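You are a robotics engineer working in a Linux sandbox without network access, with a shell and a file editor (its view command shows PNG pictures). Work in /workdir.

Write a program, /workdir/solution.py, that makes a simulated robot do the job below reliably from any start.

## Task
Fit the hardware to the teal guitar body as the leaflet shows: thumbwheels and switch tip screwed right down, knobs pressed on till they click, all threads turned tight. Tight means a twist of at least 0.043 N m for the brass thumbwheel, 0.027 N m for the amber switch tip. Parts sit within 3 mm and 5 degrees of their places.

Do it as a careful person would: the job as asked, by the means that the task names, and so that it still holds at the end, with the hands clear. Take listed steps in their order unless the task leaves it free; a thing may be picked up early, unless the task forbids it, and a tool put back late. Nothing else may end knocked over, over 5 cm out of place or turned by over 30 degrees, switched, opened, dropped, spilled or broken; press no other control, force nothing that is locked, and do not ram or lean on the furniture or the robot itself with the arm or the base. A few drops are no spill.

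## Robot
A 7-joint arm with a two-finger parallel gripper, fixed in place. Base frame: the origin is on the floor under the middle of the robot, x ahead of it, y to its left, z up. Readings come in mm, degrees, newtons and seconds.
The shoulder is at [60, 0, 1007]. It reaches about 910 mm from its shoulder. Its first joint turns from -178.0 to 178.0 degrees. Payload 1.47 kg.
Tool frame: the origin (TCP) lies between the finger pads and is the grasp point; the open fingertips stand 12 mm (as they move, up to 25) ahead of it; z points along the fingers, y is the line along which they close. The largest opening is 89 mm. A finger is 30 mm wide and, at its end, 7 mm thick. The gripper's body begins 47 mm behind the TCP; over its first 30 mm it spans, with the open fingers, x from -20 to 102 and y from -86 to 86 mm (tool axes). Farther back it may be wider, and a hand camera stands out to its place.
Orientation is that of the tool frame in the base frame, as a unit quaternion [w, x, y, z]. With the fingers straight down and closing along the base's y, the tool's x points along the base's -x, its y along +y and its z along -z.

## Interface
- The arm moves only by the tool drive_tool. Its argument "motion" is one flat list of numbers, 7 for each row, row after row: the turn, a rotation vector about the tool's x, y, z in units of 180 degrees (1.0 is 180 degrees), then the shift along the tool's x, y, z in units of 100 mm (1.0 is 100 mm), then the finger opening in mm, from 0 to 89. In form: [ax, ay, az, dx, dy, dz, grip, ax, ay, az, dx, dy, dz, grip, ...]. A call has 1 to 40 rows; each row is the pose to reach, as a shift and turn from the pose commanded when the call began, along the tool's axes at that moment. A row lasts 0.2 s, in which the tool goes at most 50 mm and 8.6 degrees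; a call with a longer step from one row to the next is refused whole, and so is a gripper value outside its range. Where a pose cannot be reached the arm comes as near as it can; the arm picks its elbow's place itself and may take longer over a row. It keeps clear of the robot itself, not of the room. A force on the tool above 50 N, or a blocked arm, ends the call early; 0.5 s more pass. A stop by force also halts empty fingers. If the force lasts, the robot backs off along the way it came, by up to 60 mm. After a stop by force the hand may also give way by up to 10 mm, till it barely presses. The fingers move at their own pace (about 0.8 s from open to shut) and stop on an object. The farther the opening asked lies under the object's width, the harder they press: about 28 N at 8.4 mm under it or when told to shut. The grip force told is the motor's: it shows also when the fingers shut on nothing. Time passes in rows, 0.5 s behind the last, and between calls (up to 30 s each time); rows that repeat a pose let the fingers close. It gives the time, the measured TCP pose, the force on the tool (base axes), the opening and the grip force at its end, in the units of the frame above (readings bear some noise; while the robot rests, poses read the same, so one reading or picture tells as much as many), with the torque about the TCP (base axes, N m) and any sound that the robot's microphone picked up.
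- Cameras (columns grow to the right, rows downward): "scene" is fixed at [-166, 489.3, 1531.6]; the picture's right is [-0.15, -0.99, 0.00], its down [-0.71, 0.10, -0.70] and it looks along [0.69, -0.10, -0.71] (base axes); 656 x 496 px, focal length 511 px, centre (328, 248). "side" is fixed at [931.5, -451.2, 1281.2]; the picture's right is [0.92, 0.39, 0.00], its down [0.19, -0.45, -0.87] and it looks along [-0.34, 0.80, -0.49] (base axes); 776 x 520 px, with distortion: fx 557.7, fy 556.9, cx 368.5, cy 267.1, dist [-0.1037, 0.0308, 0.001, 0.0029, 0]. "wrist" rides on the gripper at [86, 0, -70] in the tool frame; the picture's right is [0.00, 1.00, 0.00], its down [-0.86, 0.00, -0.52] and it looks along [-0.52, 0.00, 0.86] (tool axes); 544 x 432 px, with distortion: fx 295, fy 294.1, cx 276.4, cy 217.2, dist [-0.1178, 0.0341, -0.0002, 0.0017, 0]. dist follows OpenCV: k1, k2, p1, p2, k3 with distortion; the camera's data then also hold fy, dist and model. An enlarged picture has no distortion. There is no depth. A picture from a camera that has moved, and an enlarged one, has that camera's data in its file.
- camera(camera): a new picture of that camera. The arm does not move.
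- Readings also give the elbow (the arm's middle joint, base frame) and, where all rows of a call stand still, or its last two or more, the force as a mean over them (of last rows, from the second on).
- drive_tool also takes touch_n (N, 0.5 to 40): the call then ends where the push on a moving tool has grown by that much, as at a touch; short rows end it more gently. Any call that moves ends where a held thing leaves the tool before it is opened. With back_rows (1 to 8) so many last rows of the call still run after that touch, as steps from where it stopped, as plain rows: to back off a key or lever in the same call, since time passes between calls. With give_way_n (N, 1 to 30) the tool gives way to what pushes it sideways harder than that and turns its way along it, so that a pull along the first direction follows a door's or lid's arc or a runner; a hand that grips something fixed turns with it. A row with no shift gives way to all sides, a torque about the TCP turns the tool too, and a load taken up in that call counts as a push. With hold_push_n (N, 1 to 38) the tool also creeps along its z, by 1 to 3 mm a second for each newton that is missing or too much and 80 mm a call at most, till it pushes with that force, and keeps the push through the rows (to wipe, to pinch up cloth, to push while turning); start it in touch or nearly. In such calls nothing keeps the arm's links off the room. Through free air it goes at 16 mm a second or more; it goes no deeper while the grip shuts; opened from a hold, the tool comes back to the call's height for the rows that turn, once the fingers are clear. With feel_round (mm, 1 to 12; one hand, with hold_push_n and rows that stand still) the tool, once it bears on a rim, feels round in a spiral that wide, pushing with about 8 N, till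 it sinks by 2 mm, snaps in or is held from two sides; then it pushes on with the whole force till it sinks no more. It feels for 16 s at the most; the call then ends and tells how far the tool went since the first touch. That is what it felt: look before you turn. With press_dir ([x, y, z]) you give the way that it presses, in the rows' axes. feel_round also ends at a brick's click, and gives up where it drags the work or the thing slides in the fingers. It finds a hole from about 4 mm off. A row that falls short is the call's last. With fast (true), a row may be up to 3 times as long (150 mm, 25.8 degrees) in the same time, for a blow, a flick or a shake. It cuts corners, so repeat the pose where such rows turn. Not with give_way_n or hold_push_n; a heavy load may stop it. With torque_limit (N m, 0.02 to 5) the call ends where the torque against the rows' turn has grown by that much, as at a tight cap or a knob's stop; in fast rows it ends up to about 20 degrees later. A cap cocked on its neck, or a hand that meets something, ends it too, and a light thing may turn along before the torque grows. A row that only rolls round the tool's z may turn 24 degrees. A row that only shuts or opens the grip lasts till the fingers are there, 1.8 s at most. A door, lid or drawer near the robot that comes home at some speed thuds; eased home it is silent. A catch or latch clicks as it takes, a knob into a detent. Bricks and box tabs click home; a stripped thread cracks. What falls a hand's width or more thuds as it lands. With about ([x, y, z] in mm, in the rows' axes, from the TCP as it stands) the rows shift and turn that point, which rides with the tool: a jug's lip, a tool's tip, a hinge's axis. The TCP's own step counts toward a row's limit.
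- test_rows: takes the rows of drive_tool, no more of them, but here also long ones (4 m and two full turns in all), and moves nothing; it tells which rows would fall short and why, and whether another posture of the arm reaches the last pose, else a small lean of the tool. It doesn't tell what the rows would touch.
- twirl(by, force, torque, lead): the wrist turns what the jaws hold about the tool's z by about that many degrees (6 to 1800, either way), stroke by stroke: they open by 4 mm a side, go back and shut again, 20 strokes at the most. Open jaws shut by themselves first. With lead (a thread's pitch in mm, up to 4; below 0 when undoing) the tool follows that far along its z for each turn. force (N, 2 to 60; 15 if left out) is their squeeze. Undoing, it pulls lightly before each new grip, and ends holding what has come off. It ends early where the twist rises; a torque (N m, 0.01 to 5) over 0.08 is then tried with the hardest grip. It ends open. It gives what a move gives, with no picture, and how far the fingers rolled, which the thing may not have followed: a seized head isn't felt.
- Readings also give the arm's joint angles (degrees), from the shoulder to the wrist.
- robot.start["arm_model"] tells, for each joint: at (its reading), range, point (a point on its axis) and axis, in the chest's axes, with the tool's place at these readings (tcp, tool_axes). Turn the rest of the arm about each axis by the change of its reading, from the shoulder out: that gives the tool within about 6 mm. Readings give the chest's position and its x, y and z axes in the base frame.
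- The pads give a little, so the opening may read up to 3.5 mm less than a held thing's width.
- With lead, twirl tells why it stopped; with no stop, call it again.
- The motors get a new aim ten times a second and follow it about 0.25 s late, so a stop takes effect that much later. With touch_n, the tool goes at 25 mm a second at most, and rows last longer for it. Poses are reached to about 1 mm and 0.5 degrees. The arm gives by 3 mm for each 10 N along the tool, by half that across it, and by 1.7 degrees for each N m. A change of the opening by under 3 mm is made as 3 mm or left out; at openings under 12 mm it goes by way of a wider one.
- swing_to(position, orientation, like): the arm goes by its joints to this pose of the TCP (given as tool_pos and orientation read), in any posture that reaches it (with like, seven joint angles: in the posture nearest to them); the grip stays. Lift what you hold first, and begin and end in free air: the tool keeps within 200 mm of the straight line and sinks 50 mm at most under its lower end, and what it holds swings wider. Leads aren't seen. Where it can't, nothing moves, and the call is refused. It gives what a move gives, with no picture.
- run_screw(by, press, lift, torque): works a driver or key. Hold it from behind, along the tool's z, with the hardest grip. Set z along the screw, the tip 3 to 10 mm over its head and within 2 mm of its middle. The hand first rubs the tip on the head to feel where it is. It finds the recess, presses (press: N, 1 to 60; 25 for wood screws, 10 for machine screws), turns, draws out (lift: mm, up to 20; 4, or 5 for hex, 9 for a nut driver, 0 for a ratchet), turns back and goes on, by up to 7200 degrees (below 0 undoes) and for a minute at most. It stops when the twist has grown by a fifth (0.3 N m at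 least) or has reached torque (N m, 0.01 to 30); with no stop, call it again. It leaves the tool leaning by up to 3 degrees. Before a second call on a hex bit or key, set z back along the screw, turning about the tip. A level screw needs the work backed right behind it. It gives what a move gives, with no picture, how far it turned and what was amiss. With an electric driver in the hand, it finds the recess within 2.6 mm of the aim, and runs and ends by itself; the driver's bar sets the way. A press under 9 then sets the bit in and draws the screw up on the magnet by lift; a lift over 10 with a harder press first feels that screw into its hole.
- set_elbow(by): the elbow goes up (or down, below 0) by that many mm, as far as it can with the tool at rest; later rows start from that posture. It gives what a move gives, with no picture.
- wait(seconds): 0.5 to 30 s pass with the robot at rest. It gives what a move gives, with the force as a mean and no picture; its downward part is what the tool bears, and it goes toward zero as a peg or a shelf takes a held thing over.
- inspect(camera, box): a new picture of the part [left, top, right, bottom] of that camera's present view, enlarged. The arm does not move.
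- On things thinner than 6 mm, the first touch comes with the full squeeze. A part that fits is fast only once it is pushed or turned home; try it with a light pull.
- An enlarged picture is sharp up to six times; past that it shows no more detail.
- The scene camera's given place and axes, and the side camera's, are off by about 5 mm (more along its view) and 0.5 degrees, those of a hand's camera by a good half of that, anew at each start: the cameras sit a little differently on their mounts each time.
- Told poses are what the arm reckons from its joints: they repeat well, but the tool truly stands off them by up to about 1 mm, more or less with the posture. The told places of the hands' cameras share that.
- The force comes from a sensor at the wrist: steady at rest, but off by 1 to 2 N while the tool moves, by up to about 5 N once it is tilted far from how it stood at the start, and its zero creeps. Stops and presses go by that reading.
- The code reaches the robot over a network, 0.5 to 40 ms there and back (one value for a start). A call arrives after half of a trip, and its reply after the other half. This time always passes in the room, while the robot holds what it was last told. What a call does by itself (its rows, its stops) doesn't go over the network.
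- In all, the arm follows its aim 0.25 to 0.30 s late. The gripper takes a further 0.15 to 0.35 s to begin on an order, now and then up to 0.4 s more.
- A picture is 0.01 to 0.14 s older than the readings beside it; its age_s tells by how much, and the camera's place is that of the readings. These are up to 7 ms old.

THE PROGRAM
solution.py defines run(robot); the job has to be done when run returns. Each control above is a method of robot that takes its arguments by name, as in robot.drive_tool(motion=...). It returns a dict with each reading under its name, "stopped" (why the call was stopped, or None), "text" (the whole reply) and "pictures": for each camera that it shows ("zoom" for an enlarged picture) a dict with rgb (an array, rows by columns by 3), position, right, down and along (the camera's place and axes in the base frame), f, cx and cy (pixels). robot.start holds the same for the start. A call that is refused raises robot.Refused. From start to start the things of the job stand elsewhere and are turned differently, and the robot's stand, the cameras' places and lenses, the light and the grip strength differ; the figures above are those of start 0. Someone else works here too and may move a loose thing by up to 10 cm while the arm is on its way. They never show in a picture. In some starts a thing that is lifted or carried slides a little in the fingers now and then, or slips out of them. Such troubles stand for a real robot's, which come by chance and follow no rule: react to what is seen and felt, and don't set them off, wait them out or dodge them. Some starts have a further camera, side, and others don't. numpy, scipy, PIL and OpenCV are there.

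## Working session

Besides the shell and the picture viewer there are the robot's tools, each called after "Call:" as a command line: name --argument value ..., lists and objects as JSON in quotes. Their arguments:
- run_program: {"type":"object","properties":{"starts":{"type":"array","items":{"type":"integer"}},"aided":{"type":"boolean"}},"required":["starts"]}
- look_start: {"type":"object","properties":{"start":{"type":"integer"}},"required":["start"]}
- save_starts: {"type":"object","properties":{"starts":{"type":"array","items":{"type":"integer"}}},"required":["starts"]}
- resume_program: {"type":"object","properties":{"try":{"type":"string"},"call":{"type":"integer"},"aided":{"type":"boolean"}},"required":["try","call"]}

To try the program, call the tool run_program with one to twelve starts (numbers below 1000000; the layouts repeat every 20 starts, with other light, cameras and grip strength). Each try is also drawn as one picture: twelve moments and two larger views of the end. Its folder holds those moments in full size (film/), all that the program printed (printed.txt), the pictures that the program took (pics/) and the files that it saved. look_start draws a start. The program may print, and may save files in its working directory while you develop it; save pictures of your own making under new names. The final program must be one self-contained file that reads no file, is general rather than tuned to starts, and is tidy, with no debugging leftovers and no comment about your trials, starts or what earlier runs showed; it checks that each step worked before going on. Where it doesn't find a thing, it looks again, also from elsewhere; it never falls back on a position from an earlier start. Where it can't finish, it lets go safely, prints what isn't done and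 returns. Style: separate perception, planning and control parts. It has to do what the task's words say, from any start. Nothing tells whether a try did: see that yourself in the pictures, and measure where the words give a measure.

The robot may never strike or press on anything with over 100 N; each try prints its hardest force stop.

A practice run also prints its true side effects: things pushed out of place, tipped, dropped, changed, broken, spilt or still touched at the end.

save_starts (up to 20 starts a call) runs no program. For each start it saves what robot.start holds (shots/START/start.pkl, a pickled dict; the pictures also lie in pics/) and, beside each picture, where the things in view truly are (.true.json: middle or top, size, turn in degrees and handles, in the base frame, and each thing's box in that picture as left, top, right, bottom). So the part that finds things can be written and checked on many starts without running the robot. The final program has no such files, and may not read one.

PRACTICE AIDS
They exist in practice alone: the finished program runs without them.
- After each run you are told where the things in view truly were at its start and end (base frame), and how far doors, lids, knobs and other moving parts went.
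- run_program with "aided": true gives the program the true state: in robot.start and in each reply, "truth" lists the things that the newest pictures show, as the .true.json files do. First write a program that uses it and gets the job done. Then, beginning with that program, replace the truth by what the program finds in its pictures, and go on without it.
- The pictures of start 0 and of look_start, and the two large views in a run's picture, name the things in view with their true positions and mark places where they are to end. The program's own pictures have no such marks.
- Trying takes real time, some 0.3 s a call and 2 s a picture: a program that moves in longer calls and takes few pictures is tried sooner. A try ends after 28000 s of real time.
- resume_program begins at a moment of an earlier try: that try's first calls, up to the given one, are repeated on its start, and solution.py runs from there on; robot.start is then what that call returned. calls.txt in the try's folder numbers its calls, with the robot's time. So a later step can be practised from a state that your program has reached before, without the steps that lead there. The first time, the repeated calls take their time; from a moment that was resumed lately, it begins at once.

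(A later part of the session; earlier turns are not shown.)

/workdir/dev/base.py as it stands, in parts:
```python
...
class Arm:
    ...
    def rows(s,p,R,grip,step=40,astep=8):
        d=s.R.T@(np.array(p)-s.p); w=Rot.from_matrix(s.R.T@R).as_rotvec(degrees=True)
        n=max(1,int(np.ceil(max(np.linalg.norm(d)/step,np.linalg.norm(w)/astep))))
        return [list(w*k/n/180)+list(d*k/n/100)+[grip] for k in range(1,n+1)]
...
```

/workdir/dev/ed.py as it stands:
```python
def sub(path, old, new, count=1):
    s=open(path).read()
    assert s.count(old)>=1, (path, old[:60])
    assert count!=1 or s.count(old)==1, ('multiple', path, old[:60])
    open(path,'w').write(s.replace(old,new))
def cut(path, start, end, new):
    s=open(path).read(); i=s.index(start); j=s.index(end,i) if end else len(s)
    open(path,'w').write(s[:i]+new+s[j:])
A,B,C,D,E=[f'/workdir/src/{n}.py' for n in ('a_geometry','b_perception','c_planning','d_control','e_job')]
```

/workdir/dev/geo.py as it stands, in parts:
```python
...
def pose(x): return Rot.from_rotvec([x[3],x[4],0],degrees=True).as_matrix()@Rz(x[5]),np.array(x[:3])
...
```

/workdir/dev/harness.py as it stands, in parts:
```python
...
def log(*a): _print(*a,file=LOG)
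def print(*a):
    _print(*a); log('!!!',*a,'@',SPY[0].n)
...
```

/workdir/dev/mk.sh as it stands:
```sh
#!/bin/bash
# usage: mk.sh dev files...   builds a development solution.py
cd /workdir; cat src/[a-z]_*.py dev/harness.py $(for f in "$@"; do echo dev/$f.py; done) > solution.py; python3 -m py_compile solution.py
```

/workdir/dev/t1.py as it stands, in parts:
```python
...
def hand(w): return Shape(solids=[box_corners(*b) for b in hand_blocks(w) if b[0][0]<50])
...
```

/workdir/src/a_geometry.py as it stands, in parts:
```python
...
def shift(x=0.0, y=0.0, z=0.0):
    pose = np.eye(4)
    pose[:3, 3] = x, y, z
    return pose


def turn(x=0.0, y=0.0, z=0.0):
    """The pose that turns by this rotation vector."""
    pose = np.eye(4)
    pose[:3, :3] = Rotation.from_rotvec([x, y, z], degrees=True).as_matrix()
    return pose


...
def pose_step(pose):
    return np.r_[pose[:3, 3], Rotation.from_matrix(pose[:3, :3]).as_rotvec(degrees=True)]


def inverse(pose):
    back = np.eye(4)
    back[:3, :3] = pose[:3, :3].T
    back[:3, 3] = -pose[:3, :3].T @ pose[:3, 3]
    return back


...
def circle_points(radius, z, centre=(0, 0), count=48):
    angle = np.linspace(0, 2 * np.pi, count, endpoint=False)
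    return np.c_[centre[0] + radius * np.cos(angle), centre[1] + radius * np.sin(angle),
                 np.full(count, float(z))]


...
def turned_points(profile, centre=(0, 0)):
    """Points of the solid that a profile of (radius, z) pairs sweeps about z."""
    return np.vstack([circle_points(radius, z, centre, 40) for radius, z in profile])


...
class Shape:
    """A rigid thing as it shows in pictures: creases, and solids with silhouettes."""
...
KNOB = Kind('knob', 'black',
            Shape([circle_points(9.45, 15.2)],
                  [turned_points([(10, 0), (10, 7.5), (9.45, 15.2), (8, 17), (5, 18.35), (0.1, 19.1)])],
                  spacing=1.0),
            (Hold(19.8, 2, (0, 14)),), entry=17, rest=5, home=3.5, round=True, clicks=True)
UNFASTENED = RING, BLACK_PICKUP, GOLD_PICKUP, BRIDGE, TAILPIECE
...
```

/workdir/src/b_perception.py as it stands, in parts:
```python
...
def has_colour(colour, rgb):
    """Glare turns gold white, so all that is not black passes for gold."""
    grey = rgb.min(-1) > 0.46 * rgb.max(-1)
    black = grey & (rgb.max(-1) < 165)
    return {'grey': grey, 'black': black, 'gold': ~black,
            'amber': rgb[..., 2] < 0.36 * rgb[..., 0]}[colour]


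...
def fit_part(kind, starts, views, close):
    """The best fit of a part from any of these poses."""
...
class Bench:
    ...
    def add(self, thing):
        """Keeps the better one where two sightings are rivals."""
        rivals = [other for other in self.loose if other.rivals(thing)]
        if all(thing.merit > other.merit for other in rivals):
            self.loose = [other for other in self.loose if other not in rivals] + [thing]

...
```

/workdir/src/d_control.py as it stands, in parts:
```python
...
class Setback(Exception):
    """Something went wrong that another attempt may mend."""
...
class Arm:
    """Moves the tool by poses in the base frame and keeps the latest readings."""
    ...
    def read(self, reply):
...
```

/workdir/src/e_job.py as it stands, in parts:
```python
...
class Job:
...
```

View /tmp/m.png

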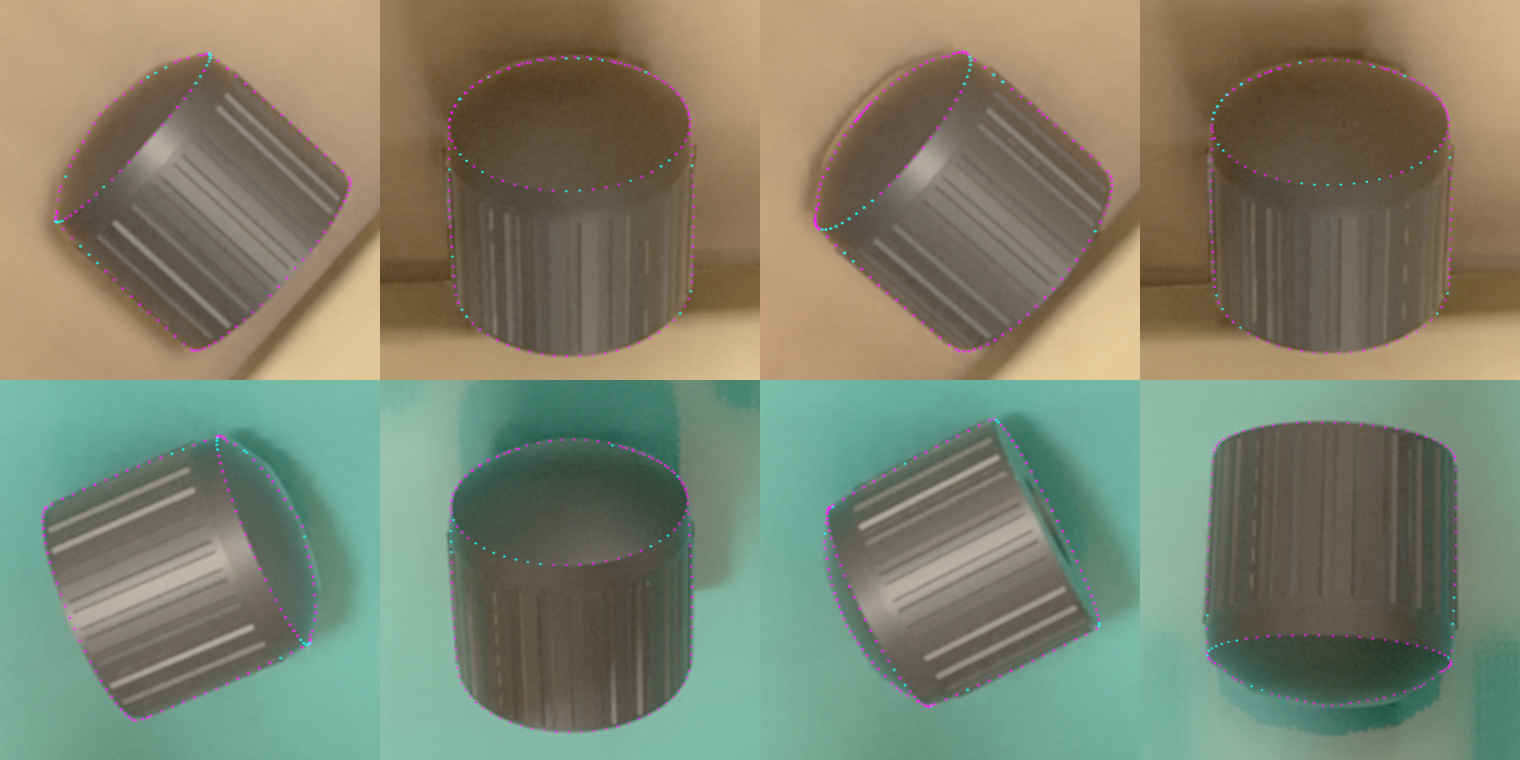

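```bash
cd /workdir && python3 - <<'E'
exec(open('/workdir/dev/ed.py').read())
sub(A,'''            Shape([circle_points(9.45, 15.2)],
                  [turned_points([(10, 0), (10, 7.5), (9.45, 15.2), (8, 17), (5, 18.35), (0.1, 19.1)])],''',
'''            Shape([circle_points(9.45, 15.7)],
                  [turned_points([(9.8, 0), (9.85, 7.5), (9.45, 15.7), (7.6, 17), (5, 18), (0.1, 19.1)])],''')
sub(A,"entry=17, rest=5, home=3.5","entry=17, rest=5.5, home=3.5")
sub(B,"    grey = rgb.min(-1) > 0.46 * rgb.max(-1)\n","    grey = rgb.min(-1) + 7 > 0.47 * rgb.max(-1)\n")
E
cat > dev/t39.py <<'E'
exec(open('/workdir/dev/t38.py').read().split('def shape')[0])
flip=shift(z=9.5)@turn(y=180)@shift(z=-9.5)
for v,p in ly: print(np.round([fit_part(KNOB,[q],[v],True).score for q in (p,p@flip)],2),end=' ')
E
python3 dev/t39.py; echo; dev/L 023_start51 192 200 200 | cut -c1-200; dev/L 023_start47 244 266 200 | grep -E "  T |!!!|round|exam|plan|seek" | grep -v "seek.*None" | cut -c1-160
```

```text
[0.82 0.51] [0.84 0.87] [0.85 0.62] [0.81 0.84] [0.85 0.53] [0.89 0.87] [0.86 0.44] [0.9  0.59] [0.78 0.47] [0.86 0.87] [0.85 0.61] [0.82 0.37] [0.77 0.53] [0.79 0.61] [0.79 0.52] [0.88 0.63] 
[192] drive 14r g89.0 t371.2 p[607.1,88.2,871.7] F[-0.3,-0.4,-0.8] T0.02 w88.8/0.1
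examine ring(305.7,-99.8,-30.3 t0 s0.80) ring(305.2,-99.5,-30.3 t0 s0.82)
plan w47 f1.5 c1.5 o59/59 p0/-0 r72/-15 at [618.93 93.95 772.69]
[195] drive 13r g59.0 t375.7 p[620.0,94.3,822.1] F[-0.1,-0.2,-0.4] T0.01 w58.8/0.1
measured ring(305.1,-99.2,-29.9 t0 s0.74)
plan w47 f1.0 c1.5 o59/59 p0/-0 r72/-15 at [619.07 94.21 772.62]
[197] drive 4r g59.0 t377.9 p[620.0,94.2,822.3] F[-0.2,0.0,-0.3] T0.01 w58.8/0.0
  T 198 ring 681,85,752 y29 t0
[198] drive 14r g59.0 touch_n=4 t381.2 p[620.5,94.4,777.6] F[-0.5,-0.3,0.7] T0.01 w58.8/0.1 ['stopped in row 14: touch']
!!! Trying again: the fingers met something beside the pickup ring. @ 198

===== pickup ring (85, 0)
[199] drive 3r g59.0 t382.4 p[620.5,94.4,777.6] F[-0.2,-0.4,0.5] T0.01 w58.8/0.1
[200] drive 5r g59.0 t383.9 p[620.5,94.2,827.2] F[-0.2,0.0,-0.5] T0.01 w58.8/0.0
!!! Trying again: the part slipped out of the fingers. @ 247
round [262.3 565. 760.64] knob(-366.3,-45.4,-23.4 t0 s0.84) knob(-311.8,-39.1,-23.4 t0 s0.82) tip(-257.6,-32.4,-23.4 t0 s0.76) plate(-306.1,-92.5,-23.5 t0 s0.71
examine bridg(-321.3,52.5,-26.9 t0 s0.72) bridg(-321.4,52.6,-27.0 t0 s0.76)
plan w14 f3.0 c1.2 o26/26 p0/0 r-72/-2 at [261.07 565.21 775.53]
plan w14 f3.0 c1.2 o26/26 p0/0 r-72/-2 at [261.37 564.68 775.36]
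  T 260 bridge 260,565,763 y53 t0
  T 261 bridge 260,565,772 y53 t0
  T 262 bridge 310,506,755 y32 t0
!!! Trying again: the part slipped out of the fingers. @ 262
round [347.8 462.2 760.64] knob(-366.3,-45.4,-23.4 t0 s0.84) knob(-311.8,-39.1,-23.4 t0 s0.82) tip(-257.6,-32.4,-23.4 t0 s0.76) plate(-306.1,-92.5,-23.5 t0 s0.7
```

```bash
cd /workdir && cat > dev/f1.py <<'E'

# ---------------- fault injection: each part is let go once on its way
import random
_travel=Arm.travel; DROPPED=set(); CUR=[None]
_do2=Job.do
def _do3(self,step): CUR[0]=step; return _do2(self,step)
Job.do=_do3
def _faulty(self,rows):
    if not self.held or CUR[0] in DROPPED or len(rows)<6: return _travel(self,rows)
    DROPPED.add(CUR[0]); rnd=random.Random(int(self.pose[0,3]*977+self.joints[6]*31)); k=rnd.randint(1,len(rows)); rows=(rows+rows[-1:]*4)[:min(k+3,40)]
    wide=min(89,self.held.width+14); steps=[pose_step(inverse(self.aim)@p) for p in rows]
    motion=[float(n) for i,s in enumerate(steps) for n in (*s[3:]/180,*s[:3]/100,self.grip if i<k else wide)]
    log('INJECT',self.held.kind.name,k,len(rows))
    self.read(self.robot.drive_tool(motion=motion)); self.aim=self.pose; self.grip=self.clear=wide; self.held=None
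    JOB[0].hand.clear=wide
    raise Setback('(injected) slipped')
Arm.travel=_faulty
E
dev/mk.sh f1
```

```text
(no output)
```

Call:
run_program --starts '[53,54,55,56,59,61]' --aided true

```text
start 53: the program ran to its end; ended at 1176 s after 681 calls; force stops 0; side effects: none; picture: runs/024_start53/film.png
truly, at the start (base frame, mm): teal guitar body middle [414.0, -6.0, 773.0], turned -91.0 degrees; black bridge pickup middle [506.0, -275.0, 761.0], turned -83.0 degrees; cream pickup ring middle [370.0, -310.0, 752.0], turned -90.0 degrees; gold neck pickup middle [474.0, -354.0, 761.0], turned -157.0 degrees; cream pickup ring middle [339.0, -413.0, 752.0], turned -6.0 degrees; six-saddle bridge middle [489.0, 317.0, 755.0], turned -2.0 degrees; black tailpiece middle [535.0, 315.0, 754.0], turned -2.0 degrees; white control plate middle [343.0, 322.0, 757.0], turned -92.0 degrees; brass thumbwheel middle [446.0, 359.0, 757.0], turned -92.0 degrees; black dome knob middle [386.0, 375.0, 757.0], turned 77.0 degrees; brass thumbwheel middle [443.0, 279.0, 757.0], turned -92.0 degrees; black dome knob middle [397.0, 320.0, 757.0], turned -92.0 degrees; amber switch tip middle [411.0, 248.0, 754.0], turned 157.0 degrees; hardware board middle [433.0, 319.0, 750.0], turned -92.0 degrees
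truly, at the end (base frame, mm): teal guitar body middle [413.0, -7.0, 773.0], turned -90.0 degrees; black bridge pickup middle [414.0, 7.0, 783.0], turned -90.0 degrees; cream pickup ring middle [413.0, 7.0, 786.0], turned -90.0 degrees; gold neck pickup middle [413.0, -77.0, 783.0], turned -91.0 degrees; cream pickup ring middle [414.0, -78.0, 786.0], turned 89.0 degrees; six-saddle bridge middle [413.0, 59.0, 798.0], turned -90.0 degrees; black tailpiece middle [413.0, 109.0, 791.0], turned -90.0 degrees; white control plate middle [308.0, 87.0, 784.0], turned -90.0 degrees; brass thumbwheel middle [450.0, 59.0, 789.0], turned -37.0 degrees; black dome knob middle [309.0, 138.0, 795.0], turned 59.0 degrees; brass thumbwheel middle [376.0, 60.0, 789.0], turned -90.0 degrees; black dome knob middle [308.0, 88.0, 795.0], turned -118.0 degrees; amber switch tip middle [308.0, 38.0, 799.0], turned 81.0 degrees; hardware board middle [433.0, 319.0, 750.0], turned -92.0 degrees; pickup board middle [430.0, -350.0, 744.0], turned -90.0 degrees; guitar hardware leaflet middle [810.0, -43.0, 873.0], turned -75.0 degrees
Trying again: (injected) slipped.
Trying again: (injected) slipped.
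Trying again: (injected) slipped.
Trying again: (injected) slipped.
Trying again: (injected) slipped.
Trying again: (injected) slipped.
Trying again: (injected) slipped.
Trying again: the part slipped out of the fingers.
Trying again: (injected) slipped.
Trying again: (injected) slipped.
Trying again: (injected) slipped.
Trying again: (injected) slipped.
Trying again: the fingers cannot get at the knob.
Trying again: (injected) slipped.
All the hardware is fitted.

start 54: the program ran to its end; ended at 359 s after 160 calls; force stops 0; side effects: none; picture: runs/024_start54/film.png
truly, at the start (base frame, mm): teal guitar body middle [471.0, 252.0, 773.0], turned -44.0 degrees; black bridge pickup middle [746.0, 143.0, 758.0], turned 123.0 degrees; cream pickup ring middle [670.0, 43.0, 752.0], turned -60.0 degrees; gold neck pickup middle [827.0, 11.0, 761.0], turned 141.0 degrees; cream pickup ring middle [741.0, -61.0, 751.0], turned 49.0 degrees; six-saddle bridge middle [301.0, 528.0, 755.0], turned 45.0 degrees; black tailpiece middle [334.0, 560.0, 754.0], turned 45.0 degrees; white control plate middle [198.0, 424.0, 757.0], turned -45.0 degrees; brass thumbwheel middle [242.0, 525.0, 757.0], turned -45.0 degrees; black dome knob middle [197.0, 501.0, 757.0], turned -45.0 degrees; brass thumbwheel middle [298.0, 468.0, 757.0], turned -45.0 degrees; black dome knob middle [236.0, 462.0, 757.0], turned -45.0 degrees; amber switch tip middle [275.0, 424.0, 757.0], turned -45.0 degrees; hardware board middle [262.0, 488.0, 750.0], turned -45.0 degrees
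truly, at the end (base frame, mm): teal guitar body middle [471.0, 252.0, 773.0], turned -44.0 degrees; black bridge pickup middle [746.0, 143.0, 758.0], turned 123.0 degrees; cream pickup ring middle [670.0, 43.0, 752.0], turned -60.0 degrees; gold neck pickup middle [827.0, 11.0, 761.0], turned 141.0 degrees; cream pickup ring middle [741.0, -61.0, 751.0], turned 49.0 degrees; six-saddle bridge middle [301.0, 528.0, 755.0], turned 45.0 degrees; black tailpiece middle [334.0, 560.0, 754.0], turned 45.0 degrees; white control plate middle [198.0, 424.0, 757.0], turned -45.0 degrees; brass thumbwheel middle [345.0, 444.0, 742.0], turned 137.0 degrees; black dome knob middle [197.0, 501.0, 757.0], turned -45.0 degrees; brass thumbwheel middle [450.0, 324.0, 789.0], turned -65.0 degrees; black dome knob middle [236.0, 462.0, 757.0], turned -45.0 degrees; amber switch tip middle [275.0, 424.0, 757.0], turned -45.0 degrees; hardware board middle [262.0, 488.0, 750.0], turned -45.0 degrees; guitar hardware leaflet middle [760.0, 470.0, 873.0], turned -42.0 degrees
Trying again: (injected) slipped.
Trying again: the fingers cannot get at the thumbwheel.
Trying again: the fingers cannot get at the thumbwheel.
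Trying again: the fingers cannot get at the thumbwheel.
Trying again: the fingers cannot get at the thumbwheel.
Trying again: the fingers cannot get at the thumbwheel.
Trying again: the fingers cannot get at the thumbwheel.
Trying again: the fingers cannot get at the thumbwheel.
Trying again: the fingers cannot get at the thumbwheel.
Trying again: the fingers cannot get at the thumbwheel.
Trying again: the fingers cannot get at the thumbwheel.
Stopped: the thumbwheel could not be fitted.
Not done: thumbwheel, black pickup, gold pickup, pickup ring, pickup ring, bridge, tailpiece, control plate, switch tip, knob, knob.

start 55: the program ran to its end; ended at 913 s after 469 calls; force stops 0; side effects: none; picture: runs/024_start55/film.png
truly, at the start (base frame, mm): teal guitar body middle [417.0, 407.0, 773.0], turned -45.0 degrees; black bridge pickup middle [713.0, 215.0, 761.0], turned 33.0 degrees; cream pickup ring middle [603.0, 176.0, 752.0], turned 69.0 degrees; gold neck pickup middle [736.0, 150.0, 761.0], turned -58.0 degrees; cream pickup ring middle [673.0, 80.0, 752.0], turned -140.0 degrees; six-saddle bridge middle [230.0, 669.0, 755.0], turned 45.0 degrees; black tailpiece middle [263.0, 702.0, 754.0], turned 45.0 degrees; white control plate middle [127.0, 566.0, 757.0], turned -45.0 degrees; brass thumbwheel middle [171.0, 666.0, 757.0], turned -45.0 degrees; black dome knob middle [126.0, 643.0, 757.0], turned -45.0 degrees; brass thumbwheel middle [228.0, 610.0, 757.0], turned -45.0 degrees; black dome knob middle [165.0, 604.0, 757.0], turned -45.0 degrees; amber switch tip middle [204.0, 565.0, 757.0], turned -45.0 degrees; hardware board middle [191.0, 629.0, 750.0], turned -45.0 degrees
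truly, at the end (base frame, mm): teal guitar body middle [417.0, 406.0, 773.0], turned -45.0 degrees; black bridge pickup middle [713.0, 215.0, 761.0], turned 33.0 degrees; cream pickup ring middle [603.0, 176.0, 752.0], turned 69.0 degrees; gold neck pickup middle [736.0, 150.0, 761.0], turned -58.0 degrees; cream pickup ring middle [673.0, 80.0, 752.0], turned -140.0 degrees; six-saddle bridge middle [231.0, 669.0, 755.0], turned 45.0 degrees; black tailpiece middle [263.0, 701.0, 754.0], turned 45.0 degrees; white control plate middle [127.0, 566.0, 757.0], turned -45.0 degrees; brass thumbwheel middle [253.0, 630.0, 757.0], turned -67.0 degrees; black dome knob middle [127.0, 643.0, 757.0], turned -45.0 degrees; brass thumbwheel middle [396.0, 479.0, 789.0], turned -53.0 degrees; black dome knob middle [166.0, 604.0, 757.0], turned -45.0 degrees; amber switch tip middle [205.0, 565.0, 757.0], turned -45.0 degrees; hardware board middle [191.0, 629.0, 750.0], turned -45.0 degrees
Trying again: the part slipped out of the fingers.
Trying again: (injected) slipped.
Trying again: no thumbwheel is to be seen.
Trying again: no thumbwheel is to be seen.
Trying again: no thumbwheel is to be seen.
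Trying again: no thumbwheel is to be seen.
Trying again: no thumbwheel is to be seen.
Trying again: no thumbwheel is to be seen.
Trying again: no thumbwheel is to be seen.
Trying again: no thumbwheel is to be seen.
Trying again: no thumbwheel is to be seen.
Trying again: no thumbwheel is to be seen.
Stopped: the thumbwheel could not be fitted.
Not done: thumbwheel, black pickup, gold pickup, pickup ring, pickup ring, bridge, tailpiece, control plate, switch tip, knob, knob.

start 56: the program ran to its end; ended at 1012 s after 460 calls; force stops 0; side effects: none; picture: runs/024_start56/film.png
truly, at the start (base frame, mm): teal guitar body middle [466.0, 94.0, 773.0], turned -89.0 degrees; black bridge pickup middle [552.0, -188.0, 761.0], turned 51.0 degrees; cream pickup ring middle [420.0, -210.0, 752.0], turned -90.0 degrees; gold neck pickup middle [569.0, -288.0, 761.0], turned 144.0 degrees; cream pickup ring middle [469.0, -295.0, 752.0], turned -1.0 degrees; six-saddle bridge middle [543.0, 420.0, 755.0], turned 4.0 degrees; black tailpiece middle [588.0, 423.0, 754.0], turned 4.0 degrees; white control plate middle [397.0, 410.0, 757.0], turned -86.0 degrees; brass thumbwheel middle [496.0, 457.0, 757.0], turned -86.0 degrees; black dome knob middle [448.0, 483.0, 757.0], turned -19.0 degrees; brass thumbwheel middle [501.0, 377.0, 757.0], turned -86.0 degrees; black dome knob middle [450.0, 396.0, 757.0], turned -73.0 degrees; amber switch tip middle [455.0, 359.0, 757.0], turned -86.0 degrees; hardware board middle [487.0, 416.0, 750.0], turned -86.0 degrees
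truly, at the end (base frame, mm): teal guitar body middle [466.0, 94.0, 773.0], turned -89.0 degrees; black bridge pickup middle [552.0, -188.0, 761.0], turned 51.0 degrees; cream pickup ring middle [420.0, -210.0, 752.0], turned -90.0 degrees; gold neck pickup middle [569.0, -288.0, 761.0], turned 144.0 degrees; cream pickup ring middle [469.0, -295.0, 752.0], turned -1.0 degrees; six-saddle bridge middle [543.0, 420.0, 755.0], turned 4.0 degrees; black tailpiece middle [588.0, 423.0, 754.0], turned 4.0 degrees; white control plate middle [397.0, 410.0, 757.0], turned -86.0 degrees; brass thumbwheel middle [504.0, 351.0, 757.0], turned 39.0 degrees; black dome knob middle [448.0, 483.0, 757.0], turned -19.0 degrees; brass thumbwheel middle [502.0, 160.0, 789.0], turned -25.0 degrees; black dome knob middle [450.0, 396.0, 757.0], turned -73.0 degrees; amber switch tip middle [455.0, 359.0, 757.0], turned -86.0 degrees; hardware board middle [487.0, 416.0, 750.0], turned -86.0 degrees; napkin middle [982.0, 462.0, 758.0], its own corners [[1006.0, 571.0, 741.0], [962.0, 489.0, 742.0], [946.0, 330.0, 741.0], [1034.0, 438.0, 741.0]], 26% lying open; guitar hardware leaflet middle [789.0, 61.0, 873.0], turned -79.0 degrees
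Trying again: (injected) slipped.
Trying again: the fingers met something beside the thumbwheel.
Trying again: no thumbwheel is to be seen.
Trying again: no thumbwheel is to be seen.
Trying again: the arm did not get where it was sent.
Trying again: no thumbwheel is to be seen.
Trying again: no thumbwheel is to be seen.
Trying again: no thumbwheel is to be seen.
Trying again: no thumbwheel is to be seen.
Trying again: no thumbwheel is to be seen.
Trying again: the arm did not get where it was sent.
Trying again: no thumbwheel is to be seen.
Stopped: the thumbwheel could not be fitted.
Not done: thumbwheel, black pickup, gold pickup, pickup ring, pickup ring, bridge, tailpiece, control plate, switch tip, knob, knob.

start 59: the program ran to its end; ended at 1996 s after 880 calls; force stops 0; side effects: none; picture: runs/024_start59/film.png
truly, at the start (base frame, mm): teal guitar body middle [375.0, 282.0, 773.0], turned -46.0 degrees; black bridge pickup middle [633.0, 130.0, 761.0], turned -42.0 degrees; cream pickup ring middle [552.0, 41.0, 752.0], turned -42.0 degrees; gold neck pickup middle [701.0, 98.0, 761.0], turned 102.0 degrees; cream pickup ring middle [612.0, -13.0, 752.0], turned -42.0 degrees; six-saddle bridge middle [184.0, 563.0, 755.0], turned 47.0 degrees; black tailpiece middle [215.0, 596.0, 754.0], turned 47.0 degrees; white control plate middle [83.0, 457.0, 757.0], turned -43.0 degrees; brass thumbwheel middle [124.0, 558.0, 757.0], turned -43.0 degrees; black dome knob middle [80.0, 534.0, 757.0], turned -43.0 degrees; brass thumbwheel middle [182.0, 503.0, 757.0], turned -43.0 degrees; black dome knob middle [120.0, 496.0, 757.0], turned -43.0 degrees; amber switch tip middle [183.0, 447.0, 754.0], turned 47.0 degrees;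 hardware board middle [145.0, 522.0, 750.0], turned -43.0 degrees
truly, at the end (base frame, mm): teal guitar body middle [374.0, 281.0, 773.0], turned -46.0 degrees; black bridge pickup middle [633.0, 130.0, 761.0], turned -42.0 degrees; cream pickup ring middle [552.0, 41.0, 752.0], turned -42.0 degrees; gold neck pickup middle [701.0, 98.0, 761.0], turned 102.0 degrees; cream pickup ring middle [612.0, -13.0, 752.0], turned -42.0 degrees; six-saddle bridge middle [183.0, 563.0, 755.0], turned 47.0 degrees; black tailpiece middle [214.0, 596.0, 754.0], turned 47.0 degrees; white control plate middle [82.0, 457.0, 757.0], turned -43.0 degrees; brass thumbwheel middle [355.0, 354.0, 789.0], turned -105.0 degrees; black dome knob middle [79.0, 534.0, 757.0], turned -43.0 degrees; brass thumbwheel middle [302.0, 303.0, 788.0], turned -76.0 degrees; black dome knob middle [120.0, 496.0, 757.0], turned -43.0 degrees; amber switch tip middle [200.0, 426.0, 746.0], turned 100.0 degrees; hardware board middle [144.0, 522.0, 750.0], turned -43.0 degrees; guitar hardware leaflet middle [656.0, 510.0, 873.0], turned -48.0 degrees
Trying again: (injected) slipped.
Trying again: (injected) slipped.
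Trying again: the thread did not get tight.
Trying again: the thread did not get tight.
Trying again: the thread did not get tight.
Trying again: the thread did not get tight.
Trying again: the thread did not get tight.
Trying again: the thread did not get tight.
Trying again: the thread did not get tight.
Trying again: the thread did not get tight.
Trying again: the thread did not get tight.
Stopped: the thumbwheel could not be fitted.
Not done: thumbwheel, black pickup, gold pickup, pickup ring, pickup ring, bridge, tailpiece, control plate, switch tip, knob, knob.

start 61: the program ran to its end; ended at 1189 s after 654 calls; force stops 0; side effects: none; picture: runs/024_start61/film.png
truly, at the start (base frame, mm): teal guitar body middle [433.0, -12.0, 773.0], turned -88.0 degrees; black bridge pickup middle [514.0, -278.0, 761.0], turned -70.0 degrees; cream pickup ring middle [341.0, -308.0, 752.0], turned -81.0 degrees; gold neck pickup middle [535.0, -355.0, 761.0], turned -115.0 degrees; cream pickup ring middle [324.0, -400.0, 752.0], turned -170.0 degrees; six-saddle bridge middle [481.0, 310.0, 755.0], turned -5.0 degrees; black tailpiece middle [527.0, 306.0, 754.0], turned -5.0 degrees; white control plate middle [336.0, 323.0, 757.0], turned -95.0 degrees; brass thumbwheel middle [441.0, 354.0, 757.0], turned -95.0 degrees; black dome knob middle [395.0, 355.0, 757.0], turned -118.0 degrees; brass thumbwheel middle [434.0, 274.0, 757.0], turned -95.0 degrees; black dome knob middle [389.0, 318.0, 757.0], turned -95.0 degrees; amber switch tip middle [394.0, 245.0, 754.0], turned -85.0 degrees; pickup board middle [435.0, -353.0, 744.0], turned -87.0 degrees; guitar hardware leaflet middle [754.0, -34.0, 873.0], turned -79.0 degrees
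truly, at the end (base frame, mm): teal guitar body middle [433.0, -13.0, 773.0], turned -88.0 degrees; black bridge pickup middle [432.0, 1.0, 783.0], turned -89.0 degrees; cream pickup ring middle [434.0, -83.0, 786.0], turned -88.0 degrees; gold neck pickup middle [434.0, -83.0, 783.0], turned -88.0 degrees; cream pickup ring middle [432.0, 1.0, 786.0], turned -89.0 degrees; six-saddle bridge middle [431.0, 53.0, 798.0], turned -88.0 degrees; black tailpiece middle [430.0, 103.0, 791.0], turned -88.0 degrees; white control plate middle [324.0, 78.0, 784.0], turned -88.0 degrees; brass thumbwheel middle [468.0, 54.0, 789.0], turned -145.0 degrees; black dome knob middle [325.0, 78.0, 795.0], turned -147.0 degrees; brass thumbwheel middle [394.0, 52.0, 789.0], turned 174.0 degrees; black dome knob middle [432.0, 217.0, 750.0], turned -176.0 degrees; amber switch tip middle [326.0, 28.0, 799.0], turned 152.0 degrees; hardware board middle [425.0, 316.0, 750.0], turned -95.0 degrees; guitar hardware leaflet middle [754.0, -34.0, 873.0], turned -79.0 degrees
Trying again: (injected) slipped.
Trying again: (injected) slipped.
Trying again: (injected) slipped.
Trying again: (injected) slipped.
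Trying again: (injected) slipped.
Trying again: (injected) slipped.
Trying again: (injected) slipped.
Trying again: (injected) slipped.
Trying again: (injected) slipped.
Trying again: (injected) slipped.
Trying again: (injected) slipped.
Trying again: the fingers cannot get at the knob.
Trying again: the fingers cannot get at the knob.
Trying again: the fingers cannot get at the knob.
Trying again: the fingers cannot get at the knob.
Trying again: the arm did not get where it was sent.
Trying again: the fingers cannot get at the knob.
Trying again: the fingers cannot get at the knob.
Trying again: the fingers cannot get at the knob.
Trying again: the fingers cannot get at the knob.
Trying again: the fingers cannot get at the knob.
Stopped: the knob could not be fitted.
Not done: knob.
```

```bash
cd /workdir; for s in 53 54 55 56 59 61; do echo "== $s"; python3 - $s <<'E'
import sys,re
L=open(f'/workdir/runs/024_start{sys.argv[1]}/log.txt').read().split('\n')
prev=None
for i,l in enumerate(L):
    if l.startswith('INJECT') or ('!!!' in l and 'the part slipped' in l):
        T=[x for x in L[max(0,i-12):i+14] if '[T]' in x]
        a=T[0].split(' ',5)[5].split(' | '); c=T[-1].split(' ',5)[5].split(' | ')
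        print(l[:34],'->',[x for x in c if x not in a][:3])
E
done 2>&1 | cut -c1-170
```

```text
== 53
INJECT thumbwheel 1 4 -> ['thumbw 454,333,750 y-96 t0', 'knob 386,374,757 y77 t0', 'thumbw 444,278,757 y-92 t0']
INJECT thumbwheel 5 8 -> ['thumbw 406,120,784 y-89 t0', 'board 430,-350,744 y-90 t0']
INJECT black pickup 4 7 -> ['pickup 490,-143,795 y-87 t0', 'board 433,318,750 y-92 t0']
INJECT gold pickup 10 13 -> ['pickup 403,-77,790 y-89 t12', 'board 433,318,750 y-92 t0']
INJECT pickup ring 2 5 -> ['ring 392,-251,748 y-90 t11', 'leafle 810,-43,873 y-75 t0']
INJECT pickup ring 4 7 -> ['ring 395,-295,752 y27 t0']
INJECT bridge 6 9 -> ['bridge 458,154,789 y-55 t0', 'leafle 810,-43,873 y-75 t0']
!!! Trying again: the part slipped -> ['tailpi 534,315,754 y-3 t0', 'tip 411,251,754 y78 t89', 'board 433,319,750 y-92 t0']
INJECT tailpiece 5 8 -> ['tailpi 516,295,754 y-12 t0', 'board 433,318,750 y-92 t0']
INJECT control plate 1 4 -> ['plate 352,287,757 y-93 t9']
INJECT switch tip 4 7 -> ['tip 426,222,746 y10 t89', 'board 433,319,750 y-92 t0']
INJECT knob 9 12 -> ['knob 290,85,794 y-119 t22']
INJECT knob 9 12 -> ['knob 296,132,794 y59 t0']
== 54
INJECT thumbwheel 5 8 -> ['thumbw 345,444,742 y137 t180', 'leafle 760,470,873 y-42 t0']
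== 55
!!! Trying again: the part slipped -> ['bridge 231,669,755 y45 t0', 'thumbw 171,666,757 y-35 t0', 'knob 127,643,757 y-45 t0']
INJECT thumbwheel 3 6 -> ['thumbw 253,630,757 y-68 t124', 'thumbw 227,609,757 y-45 t0']
== 56
INJECT thumbwheel 3 6 -> ['thumbw 504,351,757 y39 t90', 'leafle 789,61,873 y-79 t0']
== 59
INJECT thumbwheel 3 6 -> ['bridge 183,563,755 y47 t0', 'tailpi 214,596,754 y47 t0', 'plate 82,457,757 y-43 t0']
INJECT thumbwheel 8 11 -> ['thumbw 181,504,773 y-36 t0', 'mat 153,752,427 y-45 t0']
== 61
INJECT thumbwheel 7 10 -> ['tailpi 527,307,754 y-5 t0', 'thumbw 475,146,784 y-128 t0', 'tip 397,245,754 y-7 t88']
INJECT thumbwheel 6 9 -> ['thumbw 398,78,784 y-100 t0', 'board 435,-353,744 y-87 t0']
INJECT black pickup 4 7 -> ['pickup 496,-136,795 y-78 t0', 'board 425,316,750 y-95 t0']
INJECT gold pickup 2 5 -> ['pickup 526,-312,761 y-115 t0']
INJECT pickup ring 7 10 -> ['ring 416,-204,767 y-144 t31', 'leafle 754,-34,873 y-79 t0']
INJECT pickup ring 3 6 -> ['ring 393,-222,744 y-83 t0', 'leafle 754,-34,873 y-79 t0']
INJECT bridge 9 12 -> ['bridge 434,83,789 y-81 t0', 'board 435,-353,744 y-87 t0']
INJECT tailpiece 12 15 -> ['tailpi 407,100,804 y-86 t19']
INJECT control plate 4 7 -> ['plate 356,183,783 y-92 t0', 'leafle 754,-34,873 y-79 t0']
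INJECT switch tip 6 9 -> ['tip 525,156,788 y43 t89']
INJECT knob 8 11 -> ['knob 432,217,750 y-176 t87', 'leafle 754,-34,873 y-79 t0']
```

```bash
cd /workdir && grep -n "INJECT" runs/024_start59/log.txt; awk '/^INJECT thumbwheel 8/{p=1} p' runs/024_start59/log.txt | head -150 | grep -v "^   \[T\]" | grep -v "seek" | sed -n 1,75p | cut -c1-175 | sed 's/ q\[.*\]\( \|$\)/ /' ; awk '/^INJECT thumbwheel 8/{p=1} p' runs/024_start59/log.txt | head -150 | grep -o "thumbw 30[0-9][^|]*" | uniq | head -20
```

```text
56:INJECT thumbwheel 3 6
200:INJECT thumbwheel 8 11
INJECT thumbwheel 8 11
   [95] drive 11r g34.0 t193.0 p[296.7,293.8,836.4] F[0.6,-0.2,-0.6] T0.0 w34.1/0.0 
!!! Trying again: (injected) slipped. @ 95

===== thumbwheel (-52, -37)
   [96] drive 3r g34.0 t194.1 p[296.7,294.0,836.4] F[0.7,-0.1,-0.8] T0.0 w34.1/0.0 
   [97] drive 5r g34.0 t195.6 p[297.1,293.6,885.9] F[0.7,-0.1,-0.6] T-0.01 w34.1/0.1 
   [98] drive 8r g89.0 t198.6 p[304.5,278.4,858.9] F[0.5,-0.2,-0.8] T0.0 w88.9/0.1 
track [-0.57 -1.24 -0.   -0.   -0.    0.09] 0.8673790077702934
check [ 0.12 -0.03  1.62  0.    0.01 -0.  ] 0.11439221817832301
   [100] drive 5r g89.0 t200.3 p[299.1,286.7,919.1] F[0.8,-0.1,-0.4] T0.02 w88.9/0.1 
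round [296.7  293.8  760.87] ring(390.6,-32.3,-30.3 t0 s0.75) ring(310.9,-38.0,-30.3 t0 s0.78) pickub(302.4,81.6,-20.8 t0 s0.84) pickug(372.6,108.6,-20.8 t0 s0.67) bridg(-320.
   [102] drive 6r g89.0 t205.5 p[308.2,194.8,903.8] F[0.5,-0.2,-0.5] T0.0 w88.9/0.0 
examine thumb(20.5,-96.1,2.5 t0 s0.92) thumb(20.7,-95.7,2.5 t0 s0.94)
plan w20 f1.5 c1.8 o32/32 p-0/0 r-5/-7 at [309.49 210.07 808.38]
   [105] drive 9r g32.0 t212.6 p[309.2,210.5,858.6] F[0.6,-0.3,-0.6] T0.0 w32.3/0.1 
measured thumb(21.0,-95.4,2.4 t0 s0.93)
plan w20 f1.5 c1.9 o32/32 p-0/0 r-5/-7 at [309.92 210.04 808.25]
   [107] drive 4r g32.0 t214.5 p[309.6,210.5,858.2] F[0.6,-0.1,-0.5] T0.0 w32.3/0.1 
   [108] drive 14r g32.0 touch_n=4 t217.8 p[309.6,209.9,807.7] F[0.6,-0.4,-0.4] T0.0 w32.3/0.0 
   [109] drive 3r g14.0 t219.8 p[309.6,209.9,807.8] F[0.7,-0.3,-0.2] T0.0 w19.6/16.8 
   [110] drive 4r g14.0 t221.2 p[309.8,209.9,815.1] F[0.8,-0.2,-0.7] T0.0 w19.6/16.4 
   [111] drive 5r g14.0 t222.7 p[309.9,209.9,824.0] F[0.5,-0.2,-0.8] T0.0 w19.6/16.5 
   [112] drive 6r g14.0 t224.4 p[295.4,293.0,840.2] F[0.7,-0.5,-0.7] T-0.01 w19.6/16.2 
held [-0.22 -0.34  0.1  -0.06  0.03 -0.  ] 0.9216262259974051 [-0.23 -0.11  0.33  0.17  0.06  0.  ] 0.9205496660968083
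track [ 0.47  0.35  0.    0.   -0.   -0.07] 0.8705184474136589
seat [ 0.   -0.    0.    0.   -0.   -0.01] 0.8705184474136589
   [115] drive 4r g14.0 t226.0 p[302.5,303.0,834.0] F[0.7,-0.3,-0.5] T-0.01 w19.6/16.4 
   [116] drive 3r g14.0 t227.1 p[302.7,303.0,835.1] F[1.1,-0.4,-0.5] T0.0 w19.6/16.1 
   [117] drive 3r g14.0 t228.2 p[301.5,303.6,835.1] F[0.6,-0.3,-0.5] T0.0 w19.6/16.6 
   [118] drive 3r g14.0 t229.3 p[302.4,303.0,835.2] F[0.9,-0.3,-0.1] T0.0 w19.6/15.7 
   [119] drive 12r g14.0 touch_n=5 t232.3 p[302.2,302.9,811.8] F[0.7,-0.1,-0.5] T0.0 w19.6/16.6 
   [120] wait  t233.3 p[302.1,302.8,811.8] F[0.6,-0.2,-0.4] T0.0 w19.6/16.2 
left -3.009494865535089 slack 1.1
   [121] drive 3r g32.0 t234.8 p[302.1,302.8,811.9] F[0.7,-0.3,-0.3] T0.0 w31.7/0.1 
   [122] drive 5r g32.0 t236.3 p[301.6,302.5,861.7] F[0.4,-0.2,-0.7] T0.0 w31.7/0.1 
track [-0.02 -0.37  0.02 -0.    0.   -0.  ] 0.8801571724749708
check [ 0.22  0.2  -2.99 -0.04  0.02 -0.  ] 0.9676436087598794
   [124] drive 16r g30.0 t240.2 p[301.4,303.1,835.1] F[0.8,-0.5,-0.4] T-0.01 w28.8/0.1 
   [125] drive 8r g30.0 touch_n=4 t242.3 p[302.2,302.3,809.8] F[0.5,-0.5,-0.2] T-0.01 w28.8/0.1 
   [126] drive 4r g30.0 t243.7 p[302.1,302.3,809.9] F[1.0,0.0,-0.4] T-0.01 w28.8/0.0 
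   [127] drive 3r g14.0 t245.7 p[301.9,303.1,810.6] F[0.8,2.7,-0.4] T0.0 w18.5/16.4 
   [128] drive 15r g14.0 hold_push_n=3 torque_limit=0.05 t250.1 p[302.3,303.0,809.3] F[0.3,0.6,2.9] T0.0 w18.5/16.3 
   [129] drive 3r g30.0 t251.6 p[302.0,303.1,807.8] F[0.4,-0.5,-0.3] T0.0 w29.9/0.0 
   [130] drive 15r g30.0 t255.2 p[302.1,303.0,810.5] F[0.7,0.0,-0.5] T-0.01 w29.9/0.1 
   [131] drive 3r g14.0 t256.7 p[302.3,303.3,810.7] F[-0.3,-1.1,2.1] T0.0 w18.5/18.2 
   [132] drive 15r g14.0 hold_push_n=3 torque_limit=0.05 t261.8 p[302.3,303.0,809.1] F[0.4,-0.2,2.7] T-0.01 w18.5/17.1 
   [133] drive 3r g30.0 t263.3 p[302.5,303.0,808.3] F[0.2,-0.2,-0.2] T0.0 w29.9/0.1 
   [134] drive 14r g30.0 t266.6 p[301.5,302.9,810.8] F[0.5,-0.1,-0.5] T-0.01 w29.9/0.0 
   [135] drive 3r g14.0 t268.9 p[301.6,303.2,811.0] F[0.4,-0.4,-0.6] T-0.01 w18.5/16.9 
   [136] drive 15r g14.0 hold_push_n=3 torque_limit=0.05 t274.8 p[302.0,302.9,810.7] F[0.5,0.1,3.4] T0.0 w18.5/17.0 
   [137] drive 3r g30.0 t276.3 p[302.1,303.0,809.5] F[0.7,-0.2,-0.5] T0.0 w29.9/0.0 
   [138] drive 14r g30.0 t279.6 p[302.0,302.4,809.9] F[0.8,-0.3,-0.2] T-0.01 w29.9/0.0 
   [139] drive 3r g14.0 t281.7 p[302.1,302.9,810.3] F[0.6,0.0,-0.4] T-0.01 w18.5/16.4 
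   [140] drive 15r g14.0 hold_push_n=3 torque_limit=0.05 t286.8 p[302.1,303.2,808.4] F[0.6,-0.3,2.8] T0.01 w18.5/16.0 
   [141] drive 3r g30.0 t288.3 p[301.7,302.8,807.9] F[0.4,-0.4,-0.3] T-0.01 w29.9/0.1 
   [142] drive 14r g30.0 t291.6 p[301.9,303.0,811.2] F[0.5,-0.2,-0.3] T0.0 w29.9/0.2 
   [143] drive 3r g14.0 t293.6 p[302.2,303.2,811.4] F[0.7,-0.2,-0.3] T-0.01 w18.5/16.7 
   [144] drive 15r g14.0 hold_push_n=3 torque_limit=0.05 t298.8 p[302.2,303.6,809.0] F[0.2,-0.7,3.0] T0.0 w18.5/15.9 
   [145] drive 3r g30.0 t300.3 p[301.7,302.6,808.3] F[0.7,-0.5,-0.6] T0.0 w29.9/0.1 
   [146] drive 15r g30.0 t303.8 p[301.7,302.8,810.5] F[0.4,-0.1,0.2] T0.0 w29.9/0.0 
   [147] drive 3r g14.0 t306.1 p[301.9,303.0,810.7] F[0.9,-0.3,0.0] T0.0 w18.5/17.0 
   [148] drive 15r g14.0 hold_push_n=3 torque_limit=0.05 t310.4 p[301.7,302.8,808.7] F[1.0,0.2,-0.3] T-0.01 w18.5/16.3 ['stopped in row 13: the torque 
   [149] drive 3r g11.0 t311.5 p[301.7,302.8,808.7] F[0.6,0.1,-0.4] T0.0 w18.5/27.9 
   [150] drive 3r g11.0 t312.6 p[301.7,302.8,808.7] F[0.6,0.0,-0.2] T0.0 w18.5/28.1 
   [151] drive 3r g11.0 t313.8 p[301.7,302.8,808.7] F[0.3,-0.2,0.0] T0.0 w18.5/28.5 
   [152] drive 3r g11.0 t314.9 p[301.6,302.8,808.7] F[0.9,-0.3,-0.6] T0.0 w18.5/28.4 
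   [153] drive 3r g11.0 t316.0 p[301.6,302.9,808.7] F[0.6,-0.5,-0.3] T0.0 w18.5/27.6 
   [154] drive 3r g11.0 t317.1 p[301.6,302.9,808.7] F[0.6,-0.6,-0.2] T0.0 w18.5/28.1 
   [155] drive 3r g11.0 t318.2 p[301.6,302.9,808.7] F[0.6,-0.4,-0.3] T-0.01 w18.5/27.8 
   [156] drive 3r g30.0 t319.8 p[301.6,302.9,808.7] F[0.6,-0.3,-0.4] T0.0 w29.7/0.2 
   [157] drive 13r g30.0 t322.9 p[302.3,303.8,810.7] F[0.5,-0.5,-0.1] T0.0 w29.7/0.0 
   [158] drive 3r g14.0 t325.1 p[302.3,303.8,810.8] F[0.3,-0.6,-0.1] T0.0 w19.6/15.9 
   [159] drive 15r g14.0 hold_push_n=3 torque_limit=0.05 t329.8 p[302.1,303.6,808.9] F[0.6,-0.4,2.9] T0.01 w18.5/16.1 
   [160] drive 3r g30.0 t331.4 p[301.7,303.1,808.0] F[0.8,0.0,-0.5] T0.0 w29.9/0.1 
thumbw 303,304,811 y94 t180 
thumbw 303,304,812 y94 t180 
thumbw 302,304,812 y93 t180 
thumbw 303,304,812 y94 t180 
thumbw 303,304,789 y93 t180 
thumbw 303,304,788 y93 t180 
thumbw 302,303,789 y100 t180 
thumbw 302,303,789 y-120 t180 
thumbw 302,303,788 y-120 t180 
thumbw 302,303,789 y-125 t180 
thumbw 302,303,788 y15 t180 
thumbw 302,303,789 y9 t180 
thumbw 302,303,789 y150 t180 
thumbw 302,303,788 y150 t180 
thumbw 302,303,789 y144 t180 
thumbw 302,303,788 y-75 t180 
thumbw 302,303,789 y-81 t180 
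thumbw 302,303,789 y60 t180 
thumbw 302,303,788 y61 t180 
thumbw 302,303,789 y55 t180 
```

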